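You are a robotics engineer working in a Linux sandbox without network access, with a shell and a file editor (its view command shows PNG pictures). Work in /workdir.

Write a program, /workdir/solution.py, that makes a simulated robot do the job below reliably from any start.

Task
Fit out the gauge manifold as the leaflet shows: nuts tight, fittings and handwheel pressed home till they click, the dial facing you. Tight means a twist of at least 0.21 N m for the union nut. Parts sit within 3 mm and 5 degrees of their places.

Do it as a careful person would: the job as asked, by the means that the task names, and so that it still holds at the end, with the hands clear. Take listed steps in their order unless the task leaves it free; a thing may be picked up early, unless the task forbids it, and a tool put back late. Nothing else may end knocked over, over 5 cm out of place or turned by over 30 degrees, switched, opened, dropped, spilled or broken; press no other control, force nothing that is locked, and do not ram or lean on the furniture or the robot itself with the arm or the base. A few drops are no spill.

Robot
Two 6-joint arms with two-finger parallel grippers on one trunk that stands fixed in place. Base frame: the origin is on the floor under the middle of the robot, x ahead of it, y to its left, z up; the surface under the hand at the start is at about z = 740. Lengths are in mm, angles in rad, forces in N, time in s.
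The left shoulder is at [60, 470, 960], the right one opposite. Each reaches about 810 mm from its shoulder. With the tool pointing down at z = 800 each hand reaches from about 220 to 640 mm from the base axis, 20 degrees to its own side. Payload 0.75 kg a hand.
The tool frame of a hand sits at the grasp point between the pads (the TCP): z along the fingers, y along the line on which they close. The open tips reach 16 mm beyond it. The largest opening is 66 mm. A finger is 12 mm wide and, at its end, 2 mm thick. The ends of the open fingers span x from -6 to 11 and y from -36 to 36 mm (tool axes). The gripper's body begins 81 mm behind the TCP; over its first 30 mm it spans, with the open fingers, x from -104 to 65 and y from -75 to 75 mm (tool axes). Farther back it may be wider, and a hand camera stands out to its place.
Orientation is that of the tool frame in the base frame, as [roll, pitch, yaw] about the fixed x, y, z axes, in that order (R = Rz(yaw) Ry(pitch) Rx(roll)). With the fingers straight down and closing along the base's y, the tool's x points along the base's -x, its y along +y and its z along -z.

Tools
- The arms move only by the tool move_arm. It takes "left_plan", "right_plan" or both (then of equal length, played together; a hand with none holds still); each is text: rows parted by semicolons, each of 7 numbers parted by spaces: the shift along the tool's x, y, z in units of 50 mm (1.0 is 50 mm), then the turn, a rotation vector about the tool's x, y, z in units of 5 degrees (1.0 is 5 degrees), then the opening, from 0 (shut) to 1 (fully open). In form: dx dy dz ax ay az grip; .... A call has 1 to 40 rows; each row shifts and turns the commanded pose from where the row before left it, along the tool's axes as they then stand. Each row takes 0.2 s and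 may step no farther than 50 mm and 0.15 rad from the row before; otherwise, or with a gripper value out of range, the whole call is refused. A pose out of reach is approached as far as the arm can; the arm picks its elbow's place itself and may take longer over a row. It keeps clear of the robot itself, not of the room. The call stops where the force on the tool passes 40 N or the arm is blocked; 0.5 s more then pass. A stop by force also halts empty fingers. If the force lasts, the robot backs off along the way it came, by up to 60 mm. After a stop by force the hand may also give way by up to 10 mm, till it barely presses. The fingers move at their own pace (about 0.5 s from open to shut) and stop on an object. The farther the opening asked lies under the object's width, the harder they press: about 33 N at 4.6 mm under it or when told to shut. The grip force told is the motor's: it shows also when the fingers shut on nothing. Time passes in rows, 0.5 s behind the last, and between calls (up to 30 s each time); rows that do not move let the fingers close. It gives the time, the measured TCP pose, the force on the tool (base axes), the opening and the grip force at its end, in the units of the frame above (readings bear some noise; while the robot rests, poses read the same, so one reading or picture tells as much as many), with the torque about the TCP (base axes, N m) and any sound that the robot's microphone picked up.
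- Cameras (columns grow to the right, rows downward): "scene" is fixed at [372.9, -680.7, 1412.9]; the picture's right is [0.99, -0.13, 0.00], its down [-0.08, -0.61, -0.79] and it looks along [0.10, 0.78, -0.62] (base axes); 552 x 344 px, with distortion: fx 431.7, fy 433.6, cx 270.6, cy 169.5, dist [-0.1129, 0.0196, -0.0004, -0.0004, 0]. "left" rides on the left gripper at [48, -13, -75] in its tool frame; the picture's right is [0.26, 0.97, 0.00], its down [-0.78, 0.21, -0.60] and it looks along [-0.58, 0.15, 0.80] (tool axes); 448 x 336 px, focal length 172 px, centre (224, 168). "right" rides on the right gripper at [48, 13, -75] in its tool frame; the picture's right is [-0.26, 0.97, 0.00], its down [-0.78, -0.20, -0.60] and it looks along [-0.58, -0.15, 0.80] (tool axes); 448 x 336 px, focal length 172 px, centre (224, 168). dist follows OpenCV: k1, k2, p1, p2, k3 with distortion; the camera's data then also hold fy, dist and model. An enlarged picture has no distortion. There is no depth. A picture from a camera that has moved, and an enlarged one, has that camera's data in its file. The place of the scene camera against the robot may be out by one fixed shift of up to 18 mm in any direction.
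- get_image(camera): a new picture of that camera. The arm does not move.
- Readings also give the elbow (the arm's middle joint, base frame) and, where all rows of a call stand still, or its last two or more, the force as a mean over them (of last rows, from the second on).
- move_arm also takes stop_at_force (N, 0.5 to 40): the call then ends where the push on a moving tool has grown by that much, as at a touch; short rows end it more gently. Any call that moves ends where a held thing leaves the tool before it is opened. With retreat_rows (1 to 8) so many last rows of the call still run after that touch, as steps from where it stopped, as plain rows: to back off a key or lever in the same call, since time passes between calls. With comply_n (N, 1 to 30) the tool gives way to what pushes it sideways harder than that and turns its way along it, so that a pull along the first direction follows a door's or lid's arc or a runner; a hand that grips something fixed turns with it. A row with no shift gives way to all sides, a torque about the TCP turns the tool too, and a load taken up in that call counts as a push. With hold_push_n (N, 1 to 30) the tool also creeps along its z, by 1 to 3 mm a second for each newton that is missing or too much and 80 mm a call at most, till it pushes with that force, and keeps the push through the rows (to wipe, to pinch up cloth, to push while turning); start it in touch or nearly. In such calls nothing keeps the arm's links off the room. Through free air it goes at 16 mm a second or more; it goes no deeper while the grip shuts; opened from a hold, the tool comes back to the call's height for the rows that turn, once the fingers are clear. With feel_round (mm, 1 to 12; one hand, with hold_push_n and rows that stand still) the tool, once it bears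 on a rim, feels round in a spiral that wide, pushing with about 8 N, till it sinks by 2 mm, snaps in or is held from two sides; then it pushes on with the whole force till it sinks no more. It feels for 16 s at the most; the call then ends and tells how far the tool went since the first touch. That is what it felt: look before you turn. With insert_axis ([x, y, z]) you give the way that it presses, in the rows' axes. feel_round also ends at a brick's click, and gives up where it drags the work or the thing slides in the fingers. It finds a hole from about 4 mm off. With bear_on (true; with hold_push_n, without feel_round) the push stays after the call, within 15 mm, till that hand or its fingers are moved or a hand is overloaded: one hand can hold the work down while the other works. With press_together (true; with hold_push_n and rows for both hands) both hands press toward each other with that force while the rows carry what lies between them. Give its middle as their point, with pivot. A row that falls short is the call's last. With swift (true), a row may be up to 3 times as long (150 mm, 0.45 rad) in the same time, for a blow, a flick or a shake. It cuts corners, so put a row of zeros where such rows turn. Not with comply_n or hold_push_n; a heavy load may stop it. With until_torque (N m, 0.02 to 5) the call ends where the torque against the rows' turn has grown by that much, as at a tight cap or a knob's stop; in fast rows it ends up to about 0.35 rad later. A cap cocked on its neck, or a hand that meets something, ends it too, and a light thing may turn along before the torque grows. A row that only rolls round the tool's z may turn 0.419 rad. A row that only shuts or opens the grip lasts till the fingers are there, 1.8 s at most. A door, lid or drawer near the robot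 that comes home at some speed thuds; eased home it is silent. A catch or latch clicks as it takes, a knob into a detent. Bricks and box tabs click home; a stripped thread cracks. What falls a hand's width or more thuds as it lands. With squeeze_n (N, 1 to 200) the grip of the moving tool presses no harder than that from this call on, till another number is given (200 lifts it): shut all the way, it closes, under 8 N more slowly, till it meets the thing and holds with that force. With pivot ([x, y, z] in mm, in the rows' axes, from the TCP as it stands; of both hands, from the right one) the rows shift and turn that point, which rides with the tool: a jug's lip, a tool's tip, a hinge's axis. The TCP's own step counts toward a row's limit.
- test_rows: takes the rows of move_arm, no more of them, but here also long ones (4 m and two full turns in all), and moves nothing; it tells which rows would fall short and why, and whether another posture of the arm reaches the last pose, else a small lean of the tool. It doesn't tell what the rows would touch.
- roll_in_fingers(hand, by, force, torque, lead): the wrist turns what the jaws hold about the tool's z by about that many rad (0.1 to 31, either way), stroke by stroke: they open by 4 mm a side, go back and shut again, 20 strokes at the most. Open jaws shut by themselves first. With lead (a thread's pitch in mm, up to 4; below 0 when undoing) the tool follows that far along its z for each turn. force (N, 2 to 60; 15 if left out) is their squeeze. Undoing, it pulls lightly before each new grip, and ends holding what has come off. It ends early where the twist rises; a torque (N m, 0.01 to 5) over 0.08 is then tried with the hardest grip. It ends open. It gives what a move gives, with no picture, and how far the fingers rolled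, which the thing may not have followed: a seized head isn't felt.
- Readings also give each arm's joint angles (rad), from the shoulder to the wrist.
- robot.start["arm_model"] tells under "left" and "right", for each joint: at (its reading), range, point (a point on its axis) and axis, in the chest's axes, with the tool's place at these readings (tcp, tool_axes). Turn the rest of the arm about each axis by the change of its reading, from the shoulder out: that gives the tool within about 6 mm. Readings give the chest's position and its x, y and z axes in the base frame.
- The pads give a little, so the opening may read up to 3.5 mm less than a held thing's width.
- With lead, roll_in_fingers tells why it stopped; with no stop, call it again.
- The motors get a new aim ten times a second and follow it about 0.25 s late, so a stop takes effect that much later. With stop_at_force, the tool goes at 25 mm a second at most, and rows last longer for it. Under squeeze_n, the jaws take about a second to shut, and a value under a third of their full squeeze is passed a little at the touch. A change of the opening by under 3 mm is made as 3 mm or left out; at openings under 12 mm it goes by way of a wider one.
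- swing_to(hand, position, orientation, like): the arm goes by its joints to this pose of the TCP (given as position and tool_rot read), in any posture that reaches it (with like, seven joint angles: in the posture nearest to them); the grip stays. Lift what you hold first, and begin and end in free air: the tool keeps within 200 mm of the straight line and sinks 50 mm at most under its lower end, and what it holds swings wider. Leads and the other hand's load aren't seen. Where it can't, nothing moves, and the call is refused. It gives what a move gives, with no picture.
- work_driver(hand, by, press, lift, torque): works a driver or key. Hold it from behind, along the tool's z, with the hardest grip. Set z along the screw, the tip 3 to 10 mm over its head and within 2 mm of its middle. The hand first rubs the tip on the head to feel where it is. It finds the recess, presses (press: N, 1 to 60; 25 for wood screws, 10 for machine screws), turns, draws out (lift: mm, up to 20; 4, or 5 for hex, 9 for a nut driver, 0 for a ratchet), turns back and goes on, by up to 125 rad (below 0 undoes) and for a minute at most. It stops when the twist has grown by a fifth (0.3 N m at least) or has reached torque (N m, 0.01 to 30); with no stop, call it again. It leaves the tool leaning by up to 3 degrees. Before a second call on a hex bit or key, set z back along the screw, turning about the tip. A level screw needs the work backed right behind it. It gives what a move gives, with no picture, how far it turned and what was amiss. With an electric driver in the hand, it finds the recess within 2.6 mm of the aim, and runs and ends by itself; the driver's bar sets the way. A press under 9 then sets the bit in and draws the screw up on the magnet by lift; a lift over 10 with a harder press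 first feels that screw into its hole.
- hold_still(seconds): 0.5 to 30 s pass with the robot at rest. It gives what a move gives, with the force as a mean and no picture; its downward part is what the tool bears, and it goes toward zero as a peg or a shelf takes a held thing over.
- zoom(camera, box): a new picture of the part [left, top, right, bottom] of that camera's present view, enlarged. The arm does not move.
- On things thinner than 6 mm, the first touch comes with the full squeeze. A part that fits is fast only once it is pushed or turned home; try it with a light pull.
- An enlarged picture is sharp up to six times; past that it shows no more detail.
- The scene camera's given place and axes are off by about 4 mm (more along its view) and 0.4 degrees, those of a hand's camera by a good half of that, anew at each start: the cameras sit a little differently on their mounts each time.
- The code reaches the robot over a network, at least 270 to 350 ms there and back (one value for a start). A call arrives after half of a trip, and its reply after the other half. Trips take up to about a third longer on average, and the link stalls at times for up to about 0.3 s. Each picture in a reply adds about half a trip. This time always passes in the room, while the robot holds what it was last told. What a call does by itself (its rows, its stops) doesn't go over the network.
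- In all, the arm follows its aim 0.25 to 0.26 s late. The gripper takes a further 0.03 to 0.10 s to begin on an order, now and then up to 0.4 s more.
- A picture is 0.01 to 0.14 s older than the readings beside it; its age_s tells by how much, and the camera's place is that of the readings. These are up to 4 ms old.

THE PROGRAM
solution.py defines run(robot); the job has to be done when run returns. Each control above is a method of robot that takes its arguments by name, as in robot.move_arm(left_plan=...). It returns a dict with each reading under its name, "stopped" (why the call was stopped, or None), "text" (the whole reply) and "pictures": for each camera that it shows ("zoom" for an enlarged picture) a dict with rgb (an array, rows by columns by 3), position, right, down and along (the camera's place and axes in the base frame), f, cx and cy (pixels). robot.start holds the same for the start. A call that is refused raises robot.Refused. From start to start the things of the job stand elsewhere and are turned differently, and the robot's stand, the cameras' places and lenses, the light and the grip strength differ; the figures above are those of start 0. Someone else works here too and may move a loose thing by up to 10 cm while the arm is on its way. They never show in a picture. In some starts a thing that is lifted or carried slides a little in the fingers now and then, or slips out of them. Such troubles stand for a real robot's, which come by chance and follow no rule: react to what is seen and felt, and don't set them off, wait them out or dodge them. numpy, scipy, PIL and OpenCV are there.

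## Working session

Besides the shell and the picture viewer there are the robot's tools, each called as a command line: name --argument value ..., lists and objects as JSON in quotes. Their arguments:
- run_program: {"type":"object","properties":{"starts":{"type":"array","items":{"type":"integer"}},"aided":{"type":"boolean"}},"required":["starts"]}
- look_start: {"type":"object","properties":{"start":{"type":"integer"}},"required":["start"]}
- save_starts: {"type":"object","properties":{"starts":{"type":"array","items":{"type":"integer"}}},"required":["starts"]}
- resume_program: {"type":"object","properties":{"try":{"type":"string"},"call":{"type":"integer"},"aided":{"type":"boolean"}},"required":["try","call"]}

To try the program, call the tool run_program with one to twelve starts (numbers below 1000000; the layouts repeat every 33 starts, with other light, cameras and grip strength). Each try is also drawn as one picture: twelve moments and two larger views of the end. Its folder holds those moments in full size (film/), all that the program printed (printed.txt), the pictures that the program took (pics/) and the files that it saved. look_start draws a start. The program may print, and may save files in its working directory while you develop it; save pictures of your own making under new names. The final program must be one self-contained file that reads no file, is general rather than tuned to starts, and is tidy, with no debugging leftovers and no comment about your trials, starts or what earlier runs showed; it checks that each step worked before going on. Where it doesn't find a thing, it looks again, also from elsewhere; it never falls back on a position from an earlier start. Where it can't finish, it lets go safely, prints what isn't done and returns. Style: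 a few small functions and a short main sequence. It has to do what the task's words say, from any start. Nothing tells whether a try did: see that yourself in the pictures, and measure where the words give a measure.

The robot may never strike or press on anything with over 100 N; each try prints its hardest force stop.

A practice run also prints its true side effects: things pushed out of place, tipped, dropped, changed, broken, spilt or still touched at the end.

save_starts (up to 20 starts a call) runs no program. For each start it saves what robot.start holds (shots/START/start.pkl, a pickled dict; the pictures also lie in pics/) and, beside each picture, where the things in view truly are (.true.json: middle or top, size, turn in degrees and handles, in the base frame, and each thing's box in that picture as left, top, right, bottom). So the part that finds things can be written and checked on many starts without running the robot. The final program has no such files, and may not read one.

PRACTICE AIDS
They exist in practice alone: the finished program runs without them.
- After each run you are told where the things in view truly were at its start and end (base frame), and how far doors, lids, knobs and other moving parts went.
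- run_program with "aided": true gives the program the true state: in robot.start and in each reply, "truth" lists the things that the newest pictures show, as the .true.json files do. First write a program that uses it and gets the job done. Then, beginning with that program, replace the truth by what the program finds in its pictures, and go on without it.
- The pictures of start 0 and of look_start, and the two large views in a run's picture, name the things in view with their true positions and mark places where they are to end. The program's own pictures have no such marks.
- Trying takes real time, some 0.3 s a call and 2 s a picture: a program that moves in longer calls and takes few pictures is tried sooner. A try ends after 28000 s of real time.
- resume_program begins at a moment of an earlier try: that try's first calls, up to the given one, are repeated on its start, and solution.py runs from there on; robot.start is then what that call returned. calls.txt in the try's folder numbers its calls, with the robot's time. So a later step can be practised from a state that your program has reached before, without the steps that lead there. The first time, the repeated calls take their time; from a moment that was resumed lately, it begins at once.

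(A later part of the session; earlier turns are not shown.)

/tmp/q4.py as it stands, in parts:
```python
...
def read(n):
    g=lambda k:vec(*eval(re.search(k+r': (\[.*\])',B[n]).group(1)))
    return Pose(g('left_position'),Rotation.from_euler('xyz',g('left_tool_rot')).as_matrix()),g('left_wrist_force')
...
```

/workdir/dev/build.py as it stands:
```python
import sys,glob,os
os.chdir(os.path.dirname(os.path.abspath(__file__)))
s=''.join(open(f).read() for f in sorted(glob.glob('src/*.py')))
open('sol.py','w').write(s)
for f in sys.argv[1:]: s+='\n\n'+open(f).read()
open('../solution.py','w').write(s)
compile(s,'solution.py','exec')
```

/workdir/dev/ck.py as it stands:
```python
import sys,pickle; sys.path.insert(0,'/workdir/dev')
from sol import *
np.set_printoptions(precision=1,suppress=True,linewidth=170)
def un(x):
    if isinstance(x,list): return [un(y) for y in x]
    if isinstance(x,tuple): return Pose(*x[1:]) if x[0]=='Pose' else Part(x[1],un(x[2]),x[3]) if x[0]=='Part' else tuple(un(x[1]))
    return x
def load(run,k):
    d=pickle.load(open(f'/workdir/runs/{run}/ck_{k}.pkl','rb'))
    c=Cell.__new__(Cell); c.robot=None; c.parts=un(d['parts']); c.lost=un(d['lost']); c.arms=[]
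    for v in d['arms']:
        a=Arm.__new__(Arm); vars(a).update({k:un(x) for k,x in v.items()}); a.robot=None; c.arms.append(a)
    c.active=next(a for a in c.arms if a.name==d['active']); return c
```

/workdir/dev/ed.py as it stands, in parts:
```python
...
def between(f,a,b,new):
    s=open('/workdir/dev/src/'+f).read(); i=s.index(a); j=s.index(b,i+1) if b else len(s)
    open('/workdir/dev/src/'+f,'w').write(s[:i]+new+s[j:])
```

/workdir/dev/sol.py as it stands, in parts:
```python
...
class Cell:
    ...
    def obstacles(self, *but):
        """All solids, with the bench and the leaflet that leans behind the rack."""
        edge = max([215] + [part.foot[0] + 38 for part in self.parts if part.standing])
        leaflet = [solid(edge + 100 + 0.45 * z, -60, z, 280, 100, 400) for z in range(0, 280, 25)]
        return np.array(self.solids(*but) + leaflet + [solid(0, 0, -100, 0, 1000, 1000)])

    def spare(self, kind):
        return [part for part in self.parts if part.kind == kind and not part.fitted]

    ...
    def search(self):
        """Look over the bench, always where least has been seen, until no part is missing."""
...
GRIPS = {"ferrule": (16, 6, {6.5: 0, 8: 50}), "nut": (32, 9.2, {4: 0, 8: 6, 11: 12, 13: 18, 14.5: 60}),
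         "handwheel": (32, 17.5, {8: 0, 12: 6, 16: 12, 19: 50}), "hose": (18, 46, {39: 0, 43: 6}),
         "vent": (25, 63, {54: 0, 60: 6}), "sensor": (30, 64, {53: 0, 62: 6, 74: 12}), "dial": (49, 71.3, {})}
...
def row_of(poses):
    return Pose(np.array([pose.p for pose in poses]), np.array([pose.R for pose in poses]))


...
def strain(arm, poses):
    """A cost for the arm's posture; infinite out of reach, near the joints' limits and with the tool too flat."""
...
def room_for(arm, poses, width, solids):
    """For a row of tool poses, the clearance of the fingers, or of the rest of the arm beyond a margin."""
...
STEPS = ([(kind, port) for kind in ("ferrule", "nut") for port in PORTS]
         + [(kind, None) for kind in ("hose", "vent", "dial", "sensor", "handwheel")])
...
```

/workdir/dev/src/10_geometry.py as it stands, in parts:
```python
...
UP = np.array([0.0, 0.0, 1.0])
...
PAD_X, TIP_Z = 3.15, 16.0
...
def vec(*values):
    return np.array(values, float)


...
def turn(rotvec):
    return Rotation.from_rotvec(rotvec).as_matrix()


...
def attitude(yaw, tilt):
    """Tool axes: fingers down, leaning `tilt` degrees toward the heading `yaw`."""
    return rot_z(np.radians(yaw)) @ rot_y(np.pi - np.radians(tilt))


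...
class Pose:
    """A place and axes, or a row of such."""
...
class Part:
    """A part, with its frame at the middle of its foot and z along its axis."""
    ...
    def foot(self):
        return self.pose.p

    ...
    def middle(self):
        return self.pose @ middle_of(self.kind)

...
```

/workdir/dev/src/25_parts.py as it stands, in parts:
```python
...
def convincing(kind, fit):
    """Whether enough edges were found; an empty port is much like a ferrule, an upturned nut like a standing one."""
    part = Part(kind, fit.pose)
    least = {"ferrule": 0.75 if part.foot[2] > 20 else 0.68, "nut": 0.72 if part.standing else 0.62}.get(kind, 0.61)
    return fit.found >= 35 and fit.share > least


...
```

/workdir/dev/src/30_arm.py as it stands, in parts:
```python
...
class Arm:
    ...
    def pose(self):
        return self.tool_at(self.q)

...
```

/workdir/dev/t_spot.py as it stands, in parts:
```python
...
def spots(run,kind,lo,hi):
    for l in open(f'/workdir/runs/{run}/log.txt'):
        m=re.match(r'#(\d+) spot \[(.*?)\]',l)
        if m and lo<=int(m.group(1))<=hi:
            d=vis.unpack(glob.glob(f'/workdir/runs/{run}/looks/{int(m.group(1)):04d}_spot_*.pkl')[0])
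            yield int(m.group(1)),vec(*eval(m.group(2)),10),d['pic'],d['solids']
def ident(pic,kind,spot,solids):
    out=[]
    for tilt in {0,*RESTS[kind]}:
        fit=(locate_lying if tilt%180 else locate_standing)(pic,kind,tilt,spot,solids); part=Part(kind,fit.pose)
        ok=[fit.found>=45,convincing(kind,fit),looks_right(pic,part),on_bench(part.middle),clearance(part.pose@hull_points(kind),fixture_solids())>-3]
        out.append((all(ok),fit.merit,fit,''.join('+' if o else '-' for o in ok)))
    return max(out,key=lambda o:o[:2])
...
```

```bash
cd /workdir/dev; grep -h 'look ferrule.*tilt \(8\|9\)[0-9]' ../runs/034_*/log.txt ../runs/035_*/log.txt | cut -d' ' -f4-6 | tr '\n' ';' | cut -c1-400; echo; python3 build.py; cat > /tmp/t.py <<'E'
from t_spot import *
C=[]
for d in sorted(glob.glob('/workdir/runs/03[89]_*')):
    L=open(d+'/log.txt').read().split('\n'); k=0
    for l in L:
        if ' STEP ' in l: k=int(l.split()[2])
        if re.search(r'spot.*missing \[\]',l): n=int(l.split()[0][1:])
        if 'STEPFAIL' in l and 'no arm' in l and 'ferrule' not in l: C.append((os.path.basename(d) if 0 else d.split('/')[-1],k,n))
for run,k,n in C[int(sys.argv[1])::2]:
    c=load(run,k); kind=STEPS[k][0]
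    (_,spot,pic,solids),=spots(run,kind,n,n); p=c.spare(kind)[0]; p.pose=ident(pic,kind,spot,solids)[2].pose
    S=c.obstacles(p,*[q for q in c.parts if not q.fitted]); res=[]
    for sites,yaws in ((0,(0,)),(0,(-20,20)),(0,(-40,40)),(1,(0,)),(1,(-20,20,-40,40))):
        best=-9
        for a in c.arms:
          for w,h in [(GRIPS[kind][0],GRIPS[kind][1])] if not sites else [(12,z) for z in (8,20,32)]:
            if kind=='dial' and not sites and yaws!=(0,): continue
            at=p.pose@(UP*h); head=np.degrees(np.arctan2(*p.pose.R[1::-1,2])); P=[]
            for y in yaws:
              for hd in ([head+y,head+y+180] if kind!='dial' or sites else range(0,360,10)):
                for t in range(-60,61,6):
                  for cant in (0,-10,10,-20,20,-30,30):
                    R=attitude(hd,t)@turn(vec(np.radians(cant),0,0)); P.append(Pose(at-R@vec(PAD_X,0,TIP_Z-2.5),R))
            P=row_of(P); s=strain(a,P); ok=np.nonzero(np.isfinite(s))[0]
            W=w/np.cos(np.radians(abs(yaws[-1])))+9+12*np.tan(np.radians(abs(yaws[-1])))
            if len(ok): best=max(best,max(room_for(a,P[o],W,S).max() for o in np.array_split(ok,len(ok)//40+1)))
        res.append(round(float(best),1))
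    print(run[1:3],run[9:],kind,p.middle[:2].round(),'head %.0f'%np.degrees(np.arctan2(*p.pose.R[1::-1,2])),'d%.0f'%min(np.hypot(*(p.middle-a.shoulder)[:2]) for a in c.arms),res,flush=True)
E
export OMP_NUM_THREADS=1 OPENBLAS_NUM_THREADS=1 PYTHONPATH=.:$PYTHONPATH; timeout 560 python3 /tmp/t.py 0 > /tmp/s1.txt 2>&1 & timeout 560 python3 /tmp/t.py 1 > /tmp/s2.txt 2>&1; wait; cat /tmp/s1.txt /tmp/s2.txt
```

```text
n71 s0.90 True;n1 s0.02 False;n11 s0.12 False;n11 s0.11 False;n10 s0.10 False;n8 s0.09 False;n10 s0.11 False;n19 s0.23 False;n23 s0.24 False;n22 s0.23 False;n7 s0.08 False;n107 s0.91 True;n104 s0.94 True;n76 s0.85 True;n78 s0.86 True;n77 s0.88 True;n107 s0.96 True;

38 132 sensor [189. 106.] head 77 d690 [-3.8, 1.0, 3.1, 0.9, 4.3]
38 140 vent [185. -51.] head -49 d789 [-9.0, -9.0, -9.0, -9.0, -9.0]
38 142 dial [ 68. -31.] head 115 d646 [-2.1, -9.0, -9.0, 0.5, 2.0]
38 144 sensor [157.  86.] head -49 d717 [-4.8, -9.0, -9.0, -2.5, 3.6]
38 146 dial [212. -75.] head 111 d725 [-2.2, -9.0, -9.0, -9.0, -4.4]
38 149 hose [ 79. -46.] head -99 d610 [-0.7, -2.4, -2.4, 0.2, -2.0]
39 172 vent [ 133. -109.] head 73 d703 [-4.8, -3.6, -4.9, -2.3, -2.1]
39 173 dial [170.  35.] head -143 d729 [-2.8, -9.0, -9.0, -9.0, -9.0]
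39 180 vent [ 77. -78.] head -84 d585 [-2.2, -2.0, -2.1, 2.0, 0.4]
39 183 hose [ 80. -73.] head -92 d560 [-0.7, -2.6, -2.2, 1.3, -2.0]
38 136 dial [ 44. -42.] head 72 d641 [1.5, -9.0, -9.0, -2.2, -2.0]
38 140 dial [48. 56.] head -92 d616 [3.1, -9.0, -9.0, 1.0, 3.5]
38 144 hose [203.  71.] head -63 d764 [-9.0, -9.0, -9.0, -9.0, -9.0]
38 146 hose [207.  15.] head -70 d760 [-9.0, -9.0, -9.0, -9.0, -9.0]
38 147 hose [39.  6.] head 80 d609 [-1.4, -2.8, -2.2, -0.5, -2.0]
39 165 sensor [76. 15.] head -98 d655 [-2.7, -2.4, -1.0, 3.1, -0.3]
39 172 dial [ 57. -56.] head -95 d625 [0.2, -9.0, -9.0, 8.3, 4.5]
39 178 hose [32. 29.] head -40 d615 [-1.5, 0.2, -1.1, -2.2, -2.0]
39 180 sensor [54. 84.] head -93 d634 [-2.6, -1.0, -2.1, 9.7, 7.9]
```

```bash
cd /workdir/dev; n=$(grep 'INJECT dial' ../runs/039_start183/log.txt | sed -E 's/^#([0-9]+).*/\1/'); ./lg.sh 039_start183 $n | grep -v 'spot.*missing \[.dial\|recover' | cut -c1-140 | head -24; cat > /tmp/e.py <<'E'
from ed import *
between('25_parts.py','def convincing','def looks_right','''def convincing(kind, fit):
    """Whether enough edges were found; more are asked for where other things look much the same."""
    part = Part(kind, fit.pose)
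    least = {"ferrule": 0.68 if part.standing and part.foot[2] < 20 else 0.75, "nut": 0.72 if part.standing else 0.62}
    return fit.found >= 35 and fit.share > least.get(kind, 0.61)


''')
E
PYTHONPATH=. python3 /tmp/e.py; python3 build.py
```

```text
#744 INJECT dial foot [83.3,-32.6,115.3] w 0.0
#744 !! Upset injected drop
#751 reset right  [-0.5,-1.5,-0.4] w 9.9 
#756 look dial n45 s0.30 False at [84.0,-31.5,119.8] moved [0.8,1.1,4.5] tilt 12.4 yaw -4.1
#757 look dial n33 s0.19 False at [109.8,-40.1,6.1] moved [-0.2,-0.1,2.1] tilt 4.1 yaw 1.9
#765 look dial n62 s0.28 False at [84.6,-32.8,118.8] moved [1.3,-0.2,3.5] tilt 11.5 yaw -7.1
#766 look dial n40 s0.22 False at [110.1,-39.9,7.4] moved [0.1,0.1,3.4] tilt 5.3 yaw 0.8
#771 look dial n19 s0.18 False at [83.2,-32.8,116.4] moved [-0.0,-0.2,1.2] tilt 7.5 yaw -2.4
#772 look dial n58 s0.41 False at [110.4,-40.0,2.4] moved [0.4,0.0,-1.6] tilt 8.0 yaw 0.8
#778 look dial n66 s0.29 False at [82.8,-31.7,112.5] moved [-0.5,0.9,-2.8] tilt 6.0 yaw -0.2
#779 look dial n54 s0.28 False at [110.2,-39.8,2.1] moved [0.2,0.2,-1.9] tilt 3.4 yaw -0.0
#783 look dial n13 s0.06 False at [83.2,-32.5,115.0] moved [-0.1,0.1,-0.3] tilt 8.3 yaw -4.2
#784 look dial n46 s0.29 False at [111.1,-40.7,2.5] moved [1.1,-0.7,-1.5] tilt 2.9 yaw -1.9
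#788 look dial n48 s0.26 False at [109.9,-41.4,2.6] moved [-0.1,-1.4,-1.4] tilt 6.7 yaw -1.1
#796 look dial n33 s0.31 False at [83.7,-32.2,118.0] moved [0.4,0.3,2.8] tilt 9.1 yaw -8.4
#797 look dial n43 s0.34 False at [110.4,-40.0,3.0] moved [0.4,-0.0,-1.0] tilt 5.4 yaw -0.2
#802 look dial n47 s0.20 False at [83.5,-32.4,118.4] moved [0.3,0.2,3.1] tilt 6.9 yaw -9.1
#803 look dial n69 s0.35 False at [96.8,-47.4,0.4] moved [-13.2,-7.4,-3.6] tilt 3.5 yaw 3.6
#810 look dial n20 s0.12 False at [109.3,-40.5,9.3] moved [-0.7,-0.5,5.3] tilt 5.3 yaw -0.9
#814 look dial n48 s0.22 False at [82.4,-32.5,109.7] moved [-0.8,0.0,-5.5] tilt 4.6 yaw -2.5
#815 look dial n13 s0.07 False at [109.9,-40.4,5.8] moved [-0.1,-0.4,1.8] tilt 1.9 yaw -0.5
#819 look dial n6 s0.25 False at [80.7,-31.5,115.1] moved [-2.5,1.0,-0.2] tilt 8.6 yaw -4.1
#820 look dial n45 s0.29 False at [110.3,-40.5,0.5] moved [0.3,-0.5,-3.5] tilt 4.1 yaw -3.5
#826 look dial n15 s0.65 False at [111.0,-39.9,3.3] moved [1.0,0.1,-0.7] tilt 6.6 yaw 4.6
```

```bash
cd /workdir/dev; python3 build.py; cp -r src src_040; cmp sol.py ../solution.py && wc -l ../solution.py; grep -n 'open(\|pickle\|truth\|import os' ../solution.py; md5sum ../solution.py
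```

```text
1915 ../solution.py
f346e93227eed1cc613605f019af3d58  ../solution.py
```

run_program --starts '[20,21,22,23,24,25,26,27,28,29,30,31]'

```text
start 20: the program ran to its end; ended at 1690 s after 994 calls; force stops 1, the hardest at 40 N; side effects: none; picture: runs/040_start20/film.png
truly, at the start (base frame, mm): sealing ferrule middle [544.0, 207.0, 746.0], turned -129.0 degrees; sealing ferrule middle [335.0, -148.0, 746.0], turned 42.0 degrees; sealing ferrule middle [516.0, -65.0, 746.0], turned -147.0 degrees; sealing ferrule middle [366.0, 136.0, 746.0], turned -175.0 degrees; union nut middle [591.0, 208.0, 749.0], turned 21.0 degrees; dial gauge middle [570.0, -40.0, 792.0], turned -90.0 degrees; union nut middle [505.0, -157.0, 749.0], turned -169.0 degrees; vacuum sensor middle [570.0, 100.0, 792.0], turned -90.0 degrees; union nut middle [283.0, -78.0, 749.0], turned -86.0 degrees; vent fitting middle [570.0, -110.0, 779.0], turned -90.0 degrees; union nut middle [323.0, -25.0, 749.0], turned -165.0 degrees; hose nozzle middle [570.0, 30.0, 783.0], turned -90.0 degrees; valve handwheel middle [365.0, 55.0, 752.0], turned 39.0 degrees
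truly, at the end (base frame, mm): union nut middle [460.0, -78.0, 797.0], turned 149.0 degrees; dial gauge middle [460.0, 120.0, 826.0], turned -89.0 degrees; union nut middle [460.0, -12.0, 797.0], turned 43.0 degrees; vacuum sensor middle [460.0, 54.0, 826.0], turned -127.0 degrees; union nut middle [460.0, 54.0, 797.0], turned 142.0 degrees; vent fitting middle [460.0, -12.0, 813.0], turned -82.0 degrees; union nut middle [460.0, 120.0, 797.0], turned 63.0 degrees; hose nozzle middle [460.0, -78.0, 817.0], turned -118.0 degrees; valve handwheel middle [460.0, -140.0, 802.0], turned 20.0 degrees; wear plate middle [560.0, -635.0, 752.0], turned -90.0 degrees

start 21: the program ran to its end; ended at 1715 s after 1014 calls; force stops 0; side effects: none; picture: runs/040_start21/film.png
truly, at the start (base frame, mm): sealing ferrule middle [297.0, 34.0, 746.0], turned 75.0 degrees; sealing ferrule middle [295.0, -105.0, 746.0], turned -133.0 degrees; sealing ferrule middle [387.0, 82.0, 746.0], turned 22.0 degrees; union nut middle [396.0, -129.0, 749.0], turned -23.0 degrees; dial gauge middle [570.0, -140.0, 792.0], turned -90.0 degrees; union nut middle [311.0, -52.0, 749.0], turned -13.0 degrees; vacuum sensor middle [570.0, 0.0, 792.0], turned -90.0 degrees; union nut middle [344.0, -244.0, 749.0], turned 164.0 degrees; vent fitting middle [570.0, -210.0, 779.0], turned -90.0 degrees; union nut middle [407.0, -291.0, 749.0], turned 46.0 degrees; hose nozzle middle [570.0, -70.0, 783.0], turned -90.0 degrees; valve handwheel middle [642.0, -94.0, 752.0], turned 155.0 degrees
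truly, at the end (base frame, mm): sealing ferrule middle [460.0, -46.0, 797.0], turned 52.0 degrees; union nut middle [460.0, -178.0, 797.0], turned 147.0 degrees; dial gauge middle [460.0, 20.0, 826.0], turned -90.0 degrees; union nut middle [460.0, 20.0, 797.0], turned -166.0 degrees; vacuum sensor middle [460.0, -46.0, 826.0], turned -99.0 degrees; union nut middle [460.0, -46.0, 797.0], turned -27.0 degrees; vent fitting middle [460.0, -112.0, 813.0], turned -76.0 degrees; union nut middle [460.0, -112.0, 797.0], turned -142.0 degrees; hose nozzle middle [460.0, -178.0, 817.0], turned -63.0 degrees; valve handwheel middle [460.0, -240.0, 802.0], turned -95.0 degrees

start 22: the program ran to its end; ended at 1854 s after 1073 calls; force stops 1, the hardest at 40 N; side effects: none; picture: runs/040_start22/film.png
truly, at the start (base frame, mm): sealing ferrule middle [495.0, 265.0, 746.0], turned 169.0 degrees; sealing ferrule middle [369.0, 81.0, 746.0], turned 76.0 degrees; sealing ferrule middle [446.0, 314.0, 746.0], turned 77.0 degrees; sealing ferrule middle [382.0, 31.0, 746.0], turned -11.0 degrees; union nut middle [383.0, 276.0, 749.0], turned -94.0 degrees; dial gauge middle [570.0, 60.0, 792.0], turned -90.0 degrees; union nut middle [296.0, 290.0, 749.0], turned -83.0 degrees; vacuum sensor middle [570.0, 200.0, 792.0], turned -90.0 degrees; union nut middle [449.0, -166.0, 749.0], turned -59.0 degrees; vent fitting middle [570.0, -10.0, 779.0], turned -90.0 degrees; union nut middle [647.0, 177.0, 749.0], turned 97.0 degrees; hose nozzle middle [570.0, 130.0, 783.0], turned -90.0 degrees; valve handwheel middle [515.0, 123.0, 752.0], turned 92.0 degrees
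truly, at the end (base frame, mm): union nut middle [460.0, 154.0, 797.0], turned 103.0 degrees; dial gauge middle [460.0, 220.0, 826.0], turned -88.0 degrees; union nut middle [460.0, 220.0, 797.0], turned 94.0 degrees; vacuum sensor middle [460.0, 154.0, 826.0], turned -109.0 degrees; union nut middle [460.0, 88.0, 797.0], turned -169.0 degrees; vent fitting middle [460.0, 88.0, 813.0], turned -80.0 degrees; union nut middle [460.0, 22.0, 797.0], turned -179.0 degrees; hose nozzle middle [460.0, 22.0, 817.0], turned -110.0 degrees; valve handwheel middle [460.0, -40.0, 802.0], turned 34.0 degrees; wear plate middle [560.0, -535.0, 752.0], turned -90.0 degrees

start 23: the program ran to its end; ended at 1765 s after 1077 calls; force stops 0; side effects: none; picture: runs/040_start23/film.png
truly, at the start (base frame, mm): sealing ferrule middle [488.0, 214.0, 746.0], turned -111.0 degrees; sealing ferrule middle [492.0, 148.0, 746.0], turned 129.0 degrees; sealing ferrule middle [513.0, 26.0, 746.0], turned 179.0 degrees; sealing ferrule middle [388.0, 178.0, 746.0], turned 12.0 degrees; union nut middle [406.0, -220.0, 749.0], turned -123.0 degrees; dial gauge middle [570.0, -40.0, 792.0], turned -90.0 degrees; union nut middle [370.0, 28.0, 749.0], turned 60.0 degrees; vacuum sensor middle [570.0, 100.0, 792.0], turned -90.0 degrees; union nut middle [313.0, -79.0, 749.0], turned 160.0 degrees; vent fitting middle [570.0, -110.0, 779.0], turned -90.0 degrees; union nut middle [298.0, 111.0, 749.0], turned 99.0 degrees; hose nozzle middle [570.0, 30.0, 783.0], turned -90.0 degrees; valve handwheel middle [308.0, -197.0, 752.0], turned 81.0 degrees; leaflet middle [787.0, -12.0, 873.0], turned -86.0 degrees
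truly, at the end (base frame, mm): union nut middle [460.0, -78.0, 797.0], turned 33.0 degrees; dial gauge middle [460.0, 120.0, 826.0], turned -90.0 degrees; union nut middle [460.0, 54.0, 797.0], turned -129.0 degrees; vacuum sensor middle [460.0, 54.0, 826.0], turned -127.0 degrees; union nut middle [460.0, -12.0, 797.0], turned -2.0 degrees; vent fitting middle [460.0, -12.0, 813.0], turned -90.0 degrees; union nut middle [460.0, 120.0, 797.0], turned -50.0 degrees; hose nozzle middle [460.0, -78.0, 817.0], turned -115.0 degrees; valve handwheel middle [460.0, -140.0, 802.0], turned 75.0 degrees; wear plate middle [560.0, -635.0, 752.0], turned -90.0 degrees

start 24: the program ran to its end; ended at 1636 s after 994 calls; force stops 0; side effects: none; picture: runs/040_start24/film.png
truly, at the start (base frame, mm): sealing ferrule middle [311.0, 122.0, 746.0], turned 105.0 degrees; sealing ferrule middle [308.0, -98.0, 746.0], turned 3.0 degrees; sealing ferrule middle [316.0, -179.0, 746.0], turned -99.0 degrees; sealing ferrule middle [377.0, -33.0, 746.0], turned -155.0 degrees; union nut middle [321.0, -264.0, 749.0], turned -140.0 degrees; dial gauge middle [520.0, -90.0, 792.0], turned -90.0 degrees; union nut middle [480.0, 131.0, 749.0], turned -121.0 degrees; vacuum sensor middle [520.0, 50.0, 792.0], turned -90.0 degrees; union nut middle [381.0, -249.0, 749.0], turned -10.0 degrees; vent fitting middle [520.0, -160.0, 779.0], turned -90.0 degrees; union nut middle [566.0, -238.0, 749.0], turned -120.0 degrees; hose nozzle middle [520.0, -20.0, 783.0], turned -90.0 degrees; valve handwheel middle [359.0, -96.0, 752.0], turned 108.0 degrees; leaflet middle [708.0, -169.0, 873.0], turned -92.0 degrees
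truly, at the end (base frame, mm): union nut middle [410.0, -62.0, 797.0], turned 65.0 degrees; dial gauge middle [410.0, 70.0, 826.0], turned -90.0 degrees; union nut middle [410.0, 70.0, 797.0], turned 81.0 degrees; vacuum sensor middle [410.0, 4.0, 826.0], turned -114.0 degrees; union nut middle [410.0, 4.0, 797.0], turned -152.0 degrees; vent fitting middle [410.0, -62.0, 813.0], turned -84.0 degrees; union nut middle [410.0, -128.0, 797.0], turned -91.0 degrees; hose nozzle middle [410.0, -128.0, 817.0], turned -58.0 degrees; valve handwheel middle [410.0, -190.0, 802.0], turned 145.0 degrees; wear plate middle [510.0, -685.0, 752.0], turned -90.0 degrees

start 25: the program ran to its end; ended at 2294 s after 1277 calls; force stops 0; side effects: manifold gauge on the floor; picture: runs/040_start25/film.png
truly, at the start (base frame, mm): sealing ferrule middle [483.0, 218.0, 746.0], turned 56.0 degrees; sealing ferrule middle [509.0, -24.0, 746.0], turned 172.0 degrees; sealing ferrule middle [533.0, 218.0, 746.0], turned 120.0 degrees; sealing ferrule middle [314.0, -132.0, 746.0], turned 21.0 degrees; union nut middle [366.0, 129.0, 749.0], turned 6.0 degrees; dial gauge middle [570.0, -40.0, 792.0], turned -90.0 degrees; union nut middle [506.0, 169.0, 749.0], turned 115.0 degrees; vacuum sensor middle [570.0, 100.0, 792.0], turned -90.0 degrees; union nut middle [641.0, -41.0, 749.0], turned -3.0 degrees; vent fitting middle [570.0, -110.0, 779.0], turned -90.0 degrees; union nut middle [282.0, -74.0, 749.0], turned 136.0 degrees; hose nozzle middle [570.0, 30.0, 783.0], turned -90.0 degrees; valve handwheel middle [561.0, -218.0, 752.0], turned 127.0 degrees
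truly, at the end (base frame, mm): sealing ferrule middle [460.0, 120.0, 797.0], turned 52.0 degrees; union nut middle [460.0, 120.0, 797.0], turned 165.0 degrees; union nut middle [460.0, 54.0, 797.0], turned -178.0 degrees; vacuum sensor middle [570.0, 100.0, 792.0], turned -90.0 degrees; union nut middle [460.0, -78.0, 797.0], turned 125.0 degrees; vent fitting middle [460.0, -12.0, 813.0], turned -79.0 degrees; union nut middle [460.0, -12.0, 797.0], turned -78.0 degrees; hose nozzle middle [460.0, -78.0, 817.0], turned -121.0 degrees; valve handwheel middle [561.0, -218.0, 752.0], turned 127.0 degrees; wear plate middle [560.0, -635.0, 752.0], turned -90.0 degrees
Stopped: no dial was found. Not done: dial, sensor, handwheel

start 26: the program ran to its end; ended at 1759 s after 1047 calls; force stops 0; side effects: none; picture: runs/040_start26/film.png
truly, at the start (base frame, mm): sealing ferrule middle [394.0, 123.0, 746.0], turned -28.0 degrees; sealing ferrule middle [376.0, -9.0, 746.0], turned 54.0 degrees; sealing ferrule middle [321.0, -65.0, 746.0], turned 139.0 degrees; sealing ferrule middle [500.0, -150.0, 746.0], turned -149.0 degrees; union nut middle [634.0, -163.0, 749.0], turned 144.0 degrees; dial gauge middle [570.0, -140.0, 792.0], turned -90.0 degrees; union nut middle [647.0, -278.0, 749.0], turned -14.0 degrees; vacuum sensor middle [570.0, 0.0, 792.0], turned -90.0 degrees; union nut middle [310.0, 22.0, 749.0], turned 64.0 degrees; vent fitting middle [570.0, -210.0, 779.0], turned -90.0 degrees; union nut middle [370.0, -249.0, 749.0], turned -112.0 degrees; hose nozzle middle [570.0, -70.0, 783.0], turned -90.0 degrees; valve handwheel middle [336.0, -316.0, 752.0], turned 131.0 degrees; wear plate middle [560.0, -735.0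, 752.0], turned -90.0 degrees
truly, at the end (base frame, mm): sealing ferrule middle [460.0, -46.0, 797.0], turned 120.0 degrees; union nut middle [460.0, -178.0, 797.0], turned 123.0 degrees; dial gauge middle [460.0, 20.0, 826.0], turned -89.0 degrees; union nut middle [460.0, -112.0, 797.0], turned -84.0 degrees; vacuum sensor middle [460.0, -46.0, 826.0], turned -100.0 degrees; union nut middle [460.0, 20.0, 797.0], turned -126.0 degrees; vent fitting middle [460.0, -112.0, 813.0], turned -64.0 degrees; union nut middle [460.0, -46.0, 797.0], turned 50.0 degrees; hose nozzle middle [460.0, -178.0, 817.0], turned -65.0 degrees; valve handwheel middle [460.0, -240.0, 802.0], turned 126.0 degrees

start 27: the program ran to its end; ended at 1805 s after 1076 calls; force stops 0; side effects: none; picture: runs/040_start27/film.png
truly, at the start (base frame, mm): sealing ferrule middle [358.0, 274.0, 746.0], turned -8.0 degrees; sealing ferrule middle [362.0, 161.0, 746.0], turned -103.0 degrees; sealing ferrule middle [348.0, 90.0, 746.0], turned -40.0 degrees; sealing ferrule middle [624.0, 224.0, 746.0], turned 20.0 degrees; union nut middle [342.0, -42.0, 749.0], turned 132.0 degrees; dial gauge middle [570.0, 60.0, 792.0], turned -90.0 degrees; union nut middle [419.0, 260.0, 749.0], turned -148.0 degrees; vacuum sensor middle [570.0, 200.0, 792.0], turned -90.0 degrees; union nut middle [565.0, -114.0, 749.0], turned -146.0 degrees; vent fitting middle [570.0, -10.0, 779.0], turned -90.0 degrees; union nut middle [636.0, 100.0, 749.0], turned 89.0 degrees; hose nozzle middle [570.0, 130.0, 783.0], turned -90.0 degrees; valve handwheel middle [345.0, -112.0, 752.0], turned 35.0 degrees
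truly, at the end (base frame, mm): union nut middle [460.0, 154.0, 797.0], turned 6.0 degrees; dial gauge middle [460.0, 220.0, 826.0], turned -90.0 degrees; union nut middle [460.0, 220.0, 797.0], turned -134.0 degrees; vacuum sensor middle [460.0, 154.0, 826.0], turned -115.0 degrees; union nut middle [460.0, 88.0, 797.0], turned 5.0 degrees; vent fitting middle [460.0, 88.0, 813.0], turned -79.0 degrees; union nut middle [460.0, 22.0, 797.0], turned -119.0 degrees; hose nozzle middle [460.0, 22.0, 817.0], turned -87.0 degrees; valve handwheel middle [460.0, -40.0, 802.0], turned 30.0 degrees; wear plate middle [560.0, -535.0, 752.0], turned -90.0 degrees

start 28: the program ran to its end; ended at 1821 s after 1115 calls; force stops 0; side effects: none; picture: runs/040_start28/film.png
truly, at the start (base frame, mm): sealing ferrule middle [489.0, 183.0, 746.0], turned -135.0 degrees; sealing ferrule middle [400.0, 10.0, 746.0], turned 100.0 degrees; sealing ferrule middle [330.0, 88.0, 746.0], turned -146.0 degrees; sealing ferrule middle [371.0, -50.0, 746.0], turned 162.0 degrees; union nut middle [587.0, 209.0, 749.0], turned 175.0 degrees; dial gauge middle [570.0, -40.0, 792.0], turned -90.0 degrees; union nut middle [416.0, -188.0, 749.0], turned -91.0 degrees; vacuum sensor middle [570.0, 100.0, 792.0], turned -90.0 degrees; union nut middle [514.0, -13.0, 749.0], turned -161.0 degrees; vent fitting middle [570.0, -110.0, 779.0], turned -90.0 degrees; union nut middle [643.0, -126.0, 749.0], turned -28.0 degrees; hose nozzle middle [570.0, 30.0, 783.0], turned -90.0 degrees; valve handwheel middle [512.0, -179.0, 752.0], turned 100.0 degrees
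truly, at the end (base frame, mm): dial gauge middle [460.0, 120.0, 826.0], turned -90.0 degrees; union nut middle [460.0, 54.0, 797.0], turned 59.0 degrees; vacuum sensor middle [460.0, 54.0, 826.0], turned -132.0 degrees; union nut middle [460.0, -78.0, 797.0], turned 91.0 degrees; vent fitting middle [460.0, -12.0, 813.0], turned -83.0 degrees; union nut middle [460.0, -12.0, 797.0], turned 175.0 degrees; hose nozzle middle [460.0, -78.0, 817.0], turned -114.0 degrees; valve handwheel middle [460.0, -140.0, 802.0], turned 115.0 degrees; wear plate middle [560.0, -635.0, 752.0], turned -90.0 degrees

start 29: the program ran to its end; ended at 1613 s after 960 calls; force stops 0; side effects: none; picture: runs/040_start29/film.png
truly, at the start (base frame, mm): sealing ferrule middle [343.0, 152.0, 746.0], turned 133.0 degrees; sealing ferrule middle [634.0, 265.0, 746.0], turned 80.0 degrees; sealing ferrule middle [377.0, 254.0, 746.0], turned -1.0 degrees; sealing ferrule middle [423.0, 255.0, 746.0], turned -118.0 degrees; union nut middle [502.0, 72.0, 749.0], turned 72.0 degrees; dial gauge middle [570.0, 60.0, 792.0], turned -90.0 degrees; union nut middle [304.0, 91.0, 749.0], turned 116.0 degrees; vacuum sensor middle [570.0, 200.0, 792.0], turned -90.0 degrees; union nut middle [421.0, 69.0, 749.0], turned -78.0 degrees; vent fitting middle [570.0, -10.0, 779.0], turned -90.0 degrees; union nut middle [490.0, -144.0, 749.0], turned 176.0 degrees; hose nozzle middle [570.0, 130.0, 783.0], turned -90.0 degrees; valve handwheel middle [366.0, -198.0, 752.0], turned 105.0 degrees
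truly, at the end (base frame, mm): union nut middle [460.0, 88.0, 797.0], turned -120.0 degrees; dial gauge middle [460.0, 220.0, 826.0], turned -91.0 degrees; union nut middle [460.0, 220.0, 797.0], turned -11.0 degrees; vacuum sensor middle [460.0, 154.0, 826.0], turned -109.0 degrees; union nut middle [460.0, 154.0, 797.0], turned 98.0 degrees; union nut middle [460.0, 22.0, 797.0], turned 31.0 degrees; hose nozzle middle [460.0, 22.0, 817.0], turned -107.0 degrees; valve handwheel middle [460.0, -40.0, 802.0], turned 110.0 degrees; wear plate middle [560.0, -535.0, 752.0], turned -90.0 degrees

start 30: the program ran to its end; ended at 1675 s after 1007 calls; force stops 0; side effects: none; picture: runs/040_start30/film.png
truly, at the start (base frame, mm): sealing ferrule middle [614.0, 279.0, 746.0], turned 53.0 degrees; sealing ferrule middle [393.0, 120.0, 746.0], turned -9.0 degrees; union nut middle [337.0, -177.0, 749.0], turned -122.0 degrees; dial gauge middle [570.0, 60.0, 792.0], turned -90.0 degrees; union nut middle [423.0, 43.0, 749.0], turned -144.0 degrees; vacuum sensor middle [570.0, 200.0, 792.0], turned -90.0 degrees; union nut middle [315.0, 63.0, 749.0], turned 25.0 degrees; vent fitting middle [570.0, -10.0, 779.0], turned -90.0 degrees; union nut middle [369.0, -71.0, 749.0], turned -176.0 degrees; hose nozzle middle [570.0, 130.0, 783.0], turned -90.0 degrees; valve handwheel middle [534.0, -130.0, 752.0], turned -129.0 degrees
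truly, at the end (base frame, mm): union nut middle [460.0, 22.0, 797.0], turned -107.0 degrees; dial gauge middle [460.0, 220.0, 826.0], turned -90.0 degrees; union nut middle [460.0, 154.0, 797.0], turned 27.0 degrees; vacuum sensor middle [460.0, 154.0, 826.0], turned -109.0 degrees; union nut middle [460.0, 220.0, 797.0], turned -102.0 degrees; vent fitting middle [460.0, 88.0, 813.0], turned -80.0 degrees; union nut middle [460.0, 88.0, 797.0], turned 52.0 degrees; hose nozzle middle [460.0, 22.0, 817.0], turned -109.0 degrees; valve handwheel middle [460.0, -40.0, 802.0], turned -120.0 degrees; wear plate middle [560.0, -535.0, 752.0], turned -90.0 degrees

start 31: the program ran to its end; ended at 1776 s after 1034 calls; force stops 1, the hardest at 40 N; side effects: none; picture: runs/040_start31/film.png
truly, at the start (base frame, mm): sealing ferrule middle [297.0, -29.0, 746.0], turned 8.0 degrees; sealing ferrule middle [423.0, 76.0, 746.0], turned 138.0 degrees; sealing ferrule middle [362.0, -155.0, 746.0], turned 116.0 degrees; sealing ferrule middle [496.0, -114.0, 746.0], turned -34.0 degrees; union nut middle [280.0, -216.0, 749.0], turned -87.0 degrees; dial gauge middle [570.0, -140.0, 792.0], turned -90.0 degrees; union nut middle [389.0, -57.0, 749.0], turned -136.0 degrees; vacuum sensor middle [570.0, 0.0, 792.0], turned -90.0 degrees; union nut middle [273.0, 22.0, 749.0], turned 5.0 degrees; vent fitting middle [570.0, -210.0, 779.0], turned -90.0 degrees; union nut middle [621.0, -87.0, 749.0], turned 133.0 degrees; hose nozzle middle [570.0, -70.0, 783.0], turned -90.0 degrees; valve handwheel middle [339.0, 18.0, 752.0], turned 155.0 degrees; leaflet middle [764.0, -164.0, 873.0], turned -89.0 degrees
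truly, at the end (base frame, mm): sealing ferrule middle [460.0, -46.0, 797.0], turned 110.0 degrees; union nut middle [460.0, -112.0, 797.0], turned 115.0 degrees; dial gauge middle [460.0, 20.0, 826.0], turned -90.0 degrees; union nut middle [460.0, -46.0, 797.0], turned 11.0 degrees; vacuum sensor middle [460.0, -46.0, 826.0], turned -101.0 degrees; union nut middle [460.0, 20.0, 797.0], turned 177.0 degrees; vent fitting middle [460.0, -112.0, 813.0], turned -66.0 degrees; union nut middle [460.0, -178.0, 797.0], turned -111.0 degrees; hose nozzle middle [460.0, -178.0, 817.0], turned -99.0 degrees; valve handwheel middle [460.0, -240.0, 802.0], turned 126.0 degrees
```

```bash
cd /workdir/dev; ls ../runs/040_start25 | tr '\n' ' '; ls ../runs/040_start25/pics | wc -l; wc ../runs/040_start25/calls.txt; sed -n '700,703p' ../runs/040_start25/calls.txt | cut -c1-300; for d in ../runs/040_*; do echo "${d##*_} snap $(grep -c snap $d/calls.txt) stop $(grep -ci 'stop' $d/calls.txt) left $(grep -c 'left the tool' $d/calls.txt)"; done | tr '\n' ';'
```

```text
calls.txt film film.png pics printed.txt solution.py 486
 1277  5108 27219 ../runs/040_start25/calls.txt
700 1252.7 s move_arm
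701 1253.9 s move_arm
702 1255.1 s move_arm
703 1261.2 s move_arm
start20 snap 0 stop 0 left 0;start21 snap 0 stop 0 left 0;start22 snap 0 stop 0 left 0;start23 snap 0 stop 0 left 0;start24 snap 0 stop 0 left 0;start25 snap 0 stop 0 left 0;start26 snap 0 stop 0 left 0;start27 snap 0 stop 0 left 0;start28 snap 0 stop 0 left 0;start29 snap 0 stop 0 left 0;start30 snap 0 stop 0 left 0;start31 snap 0 stop 0 left 0;
```

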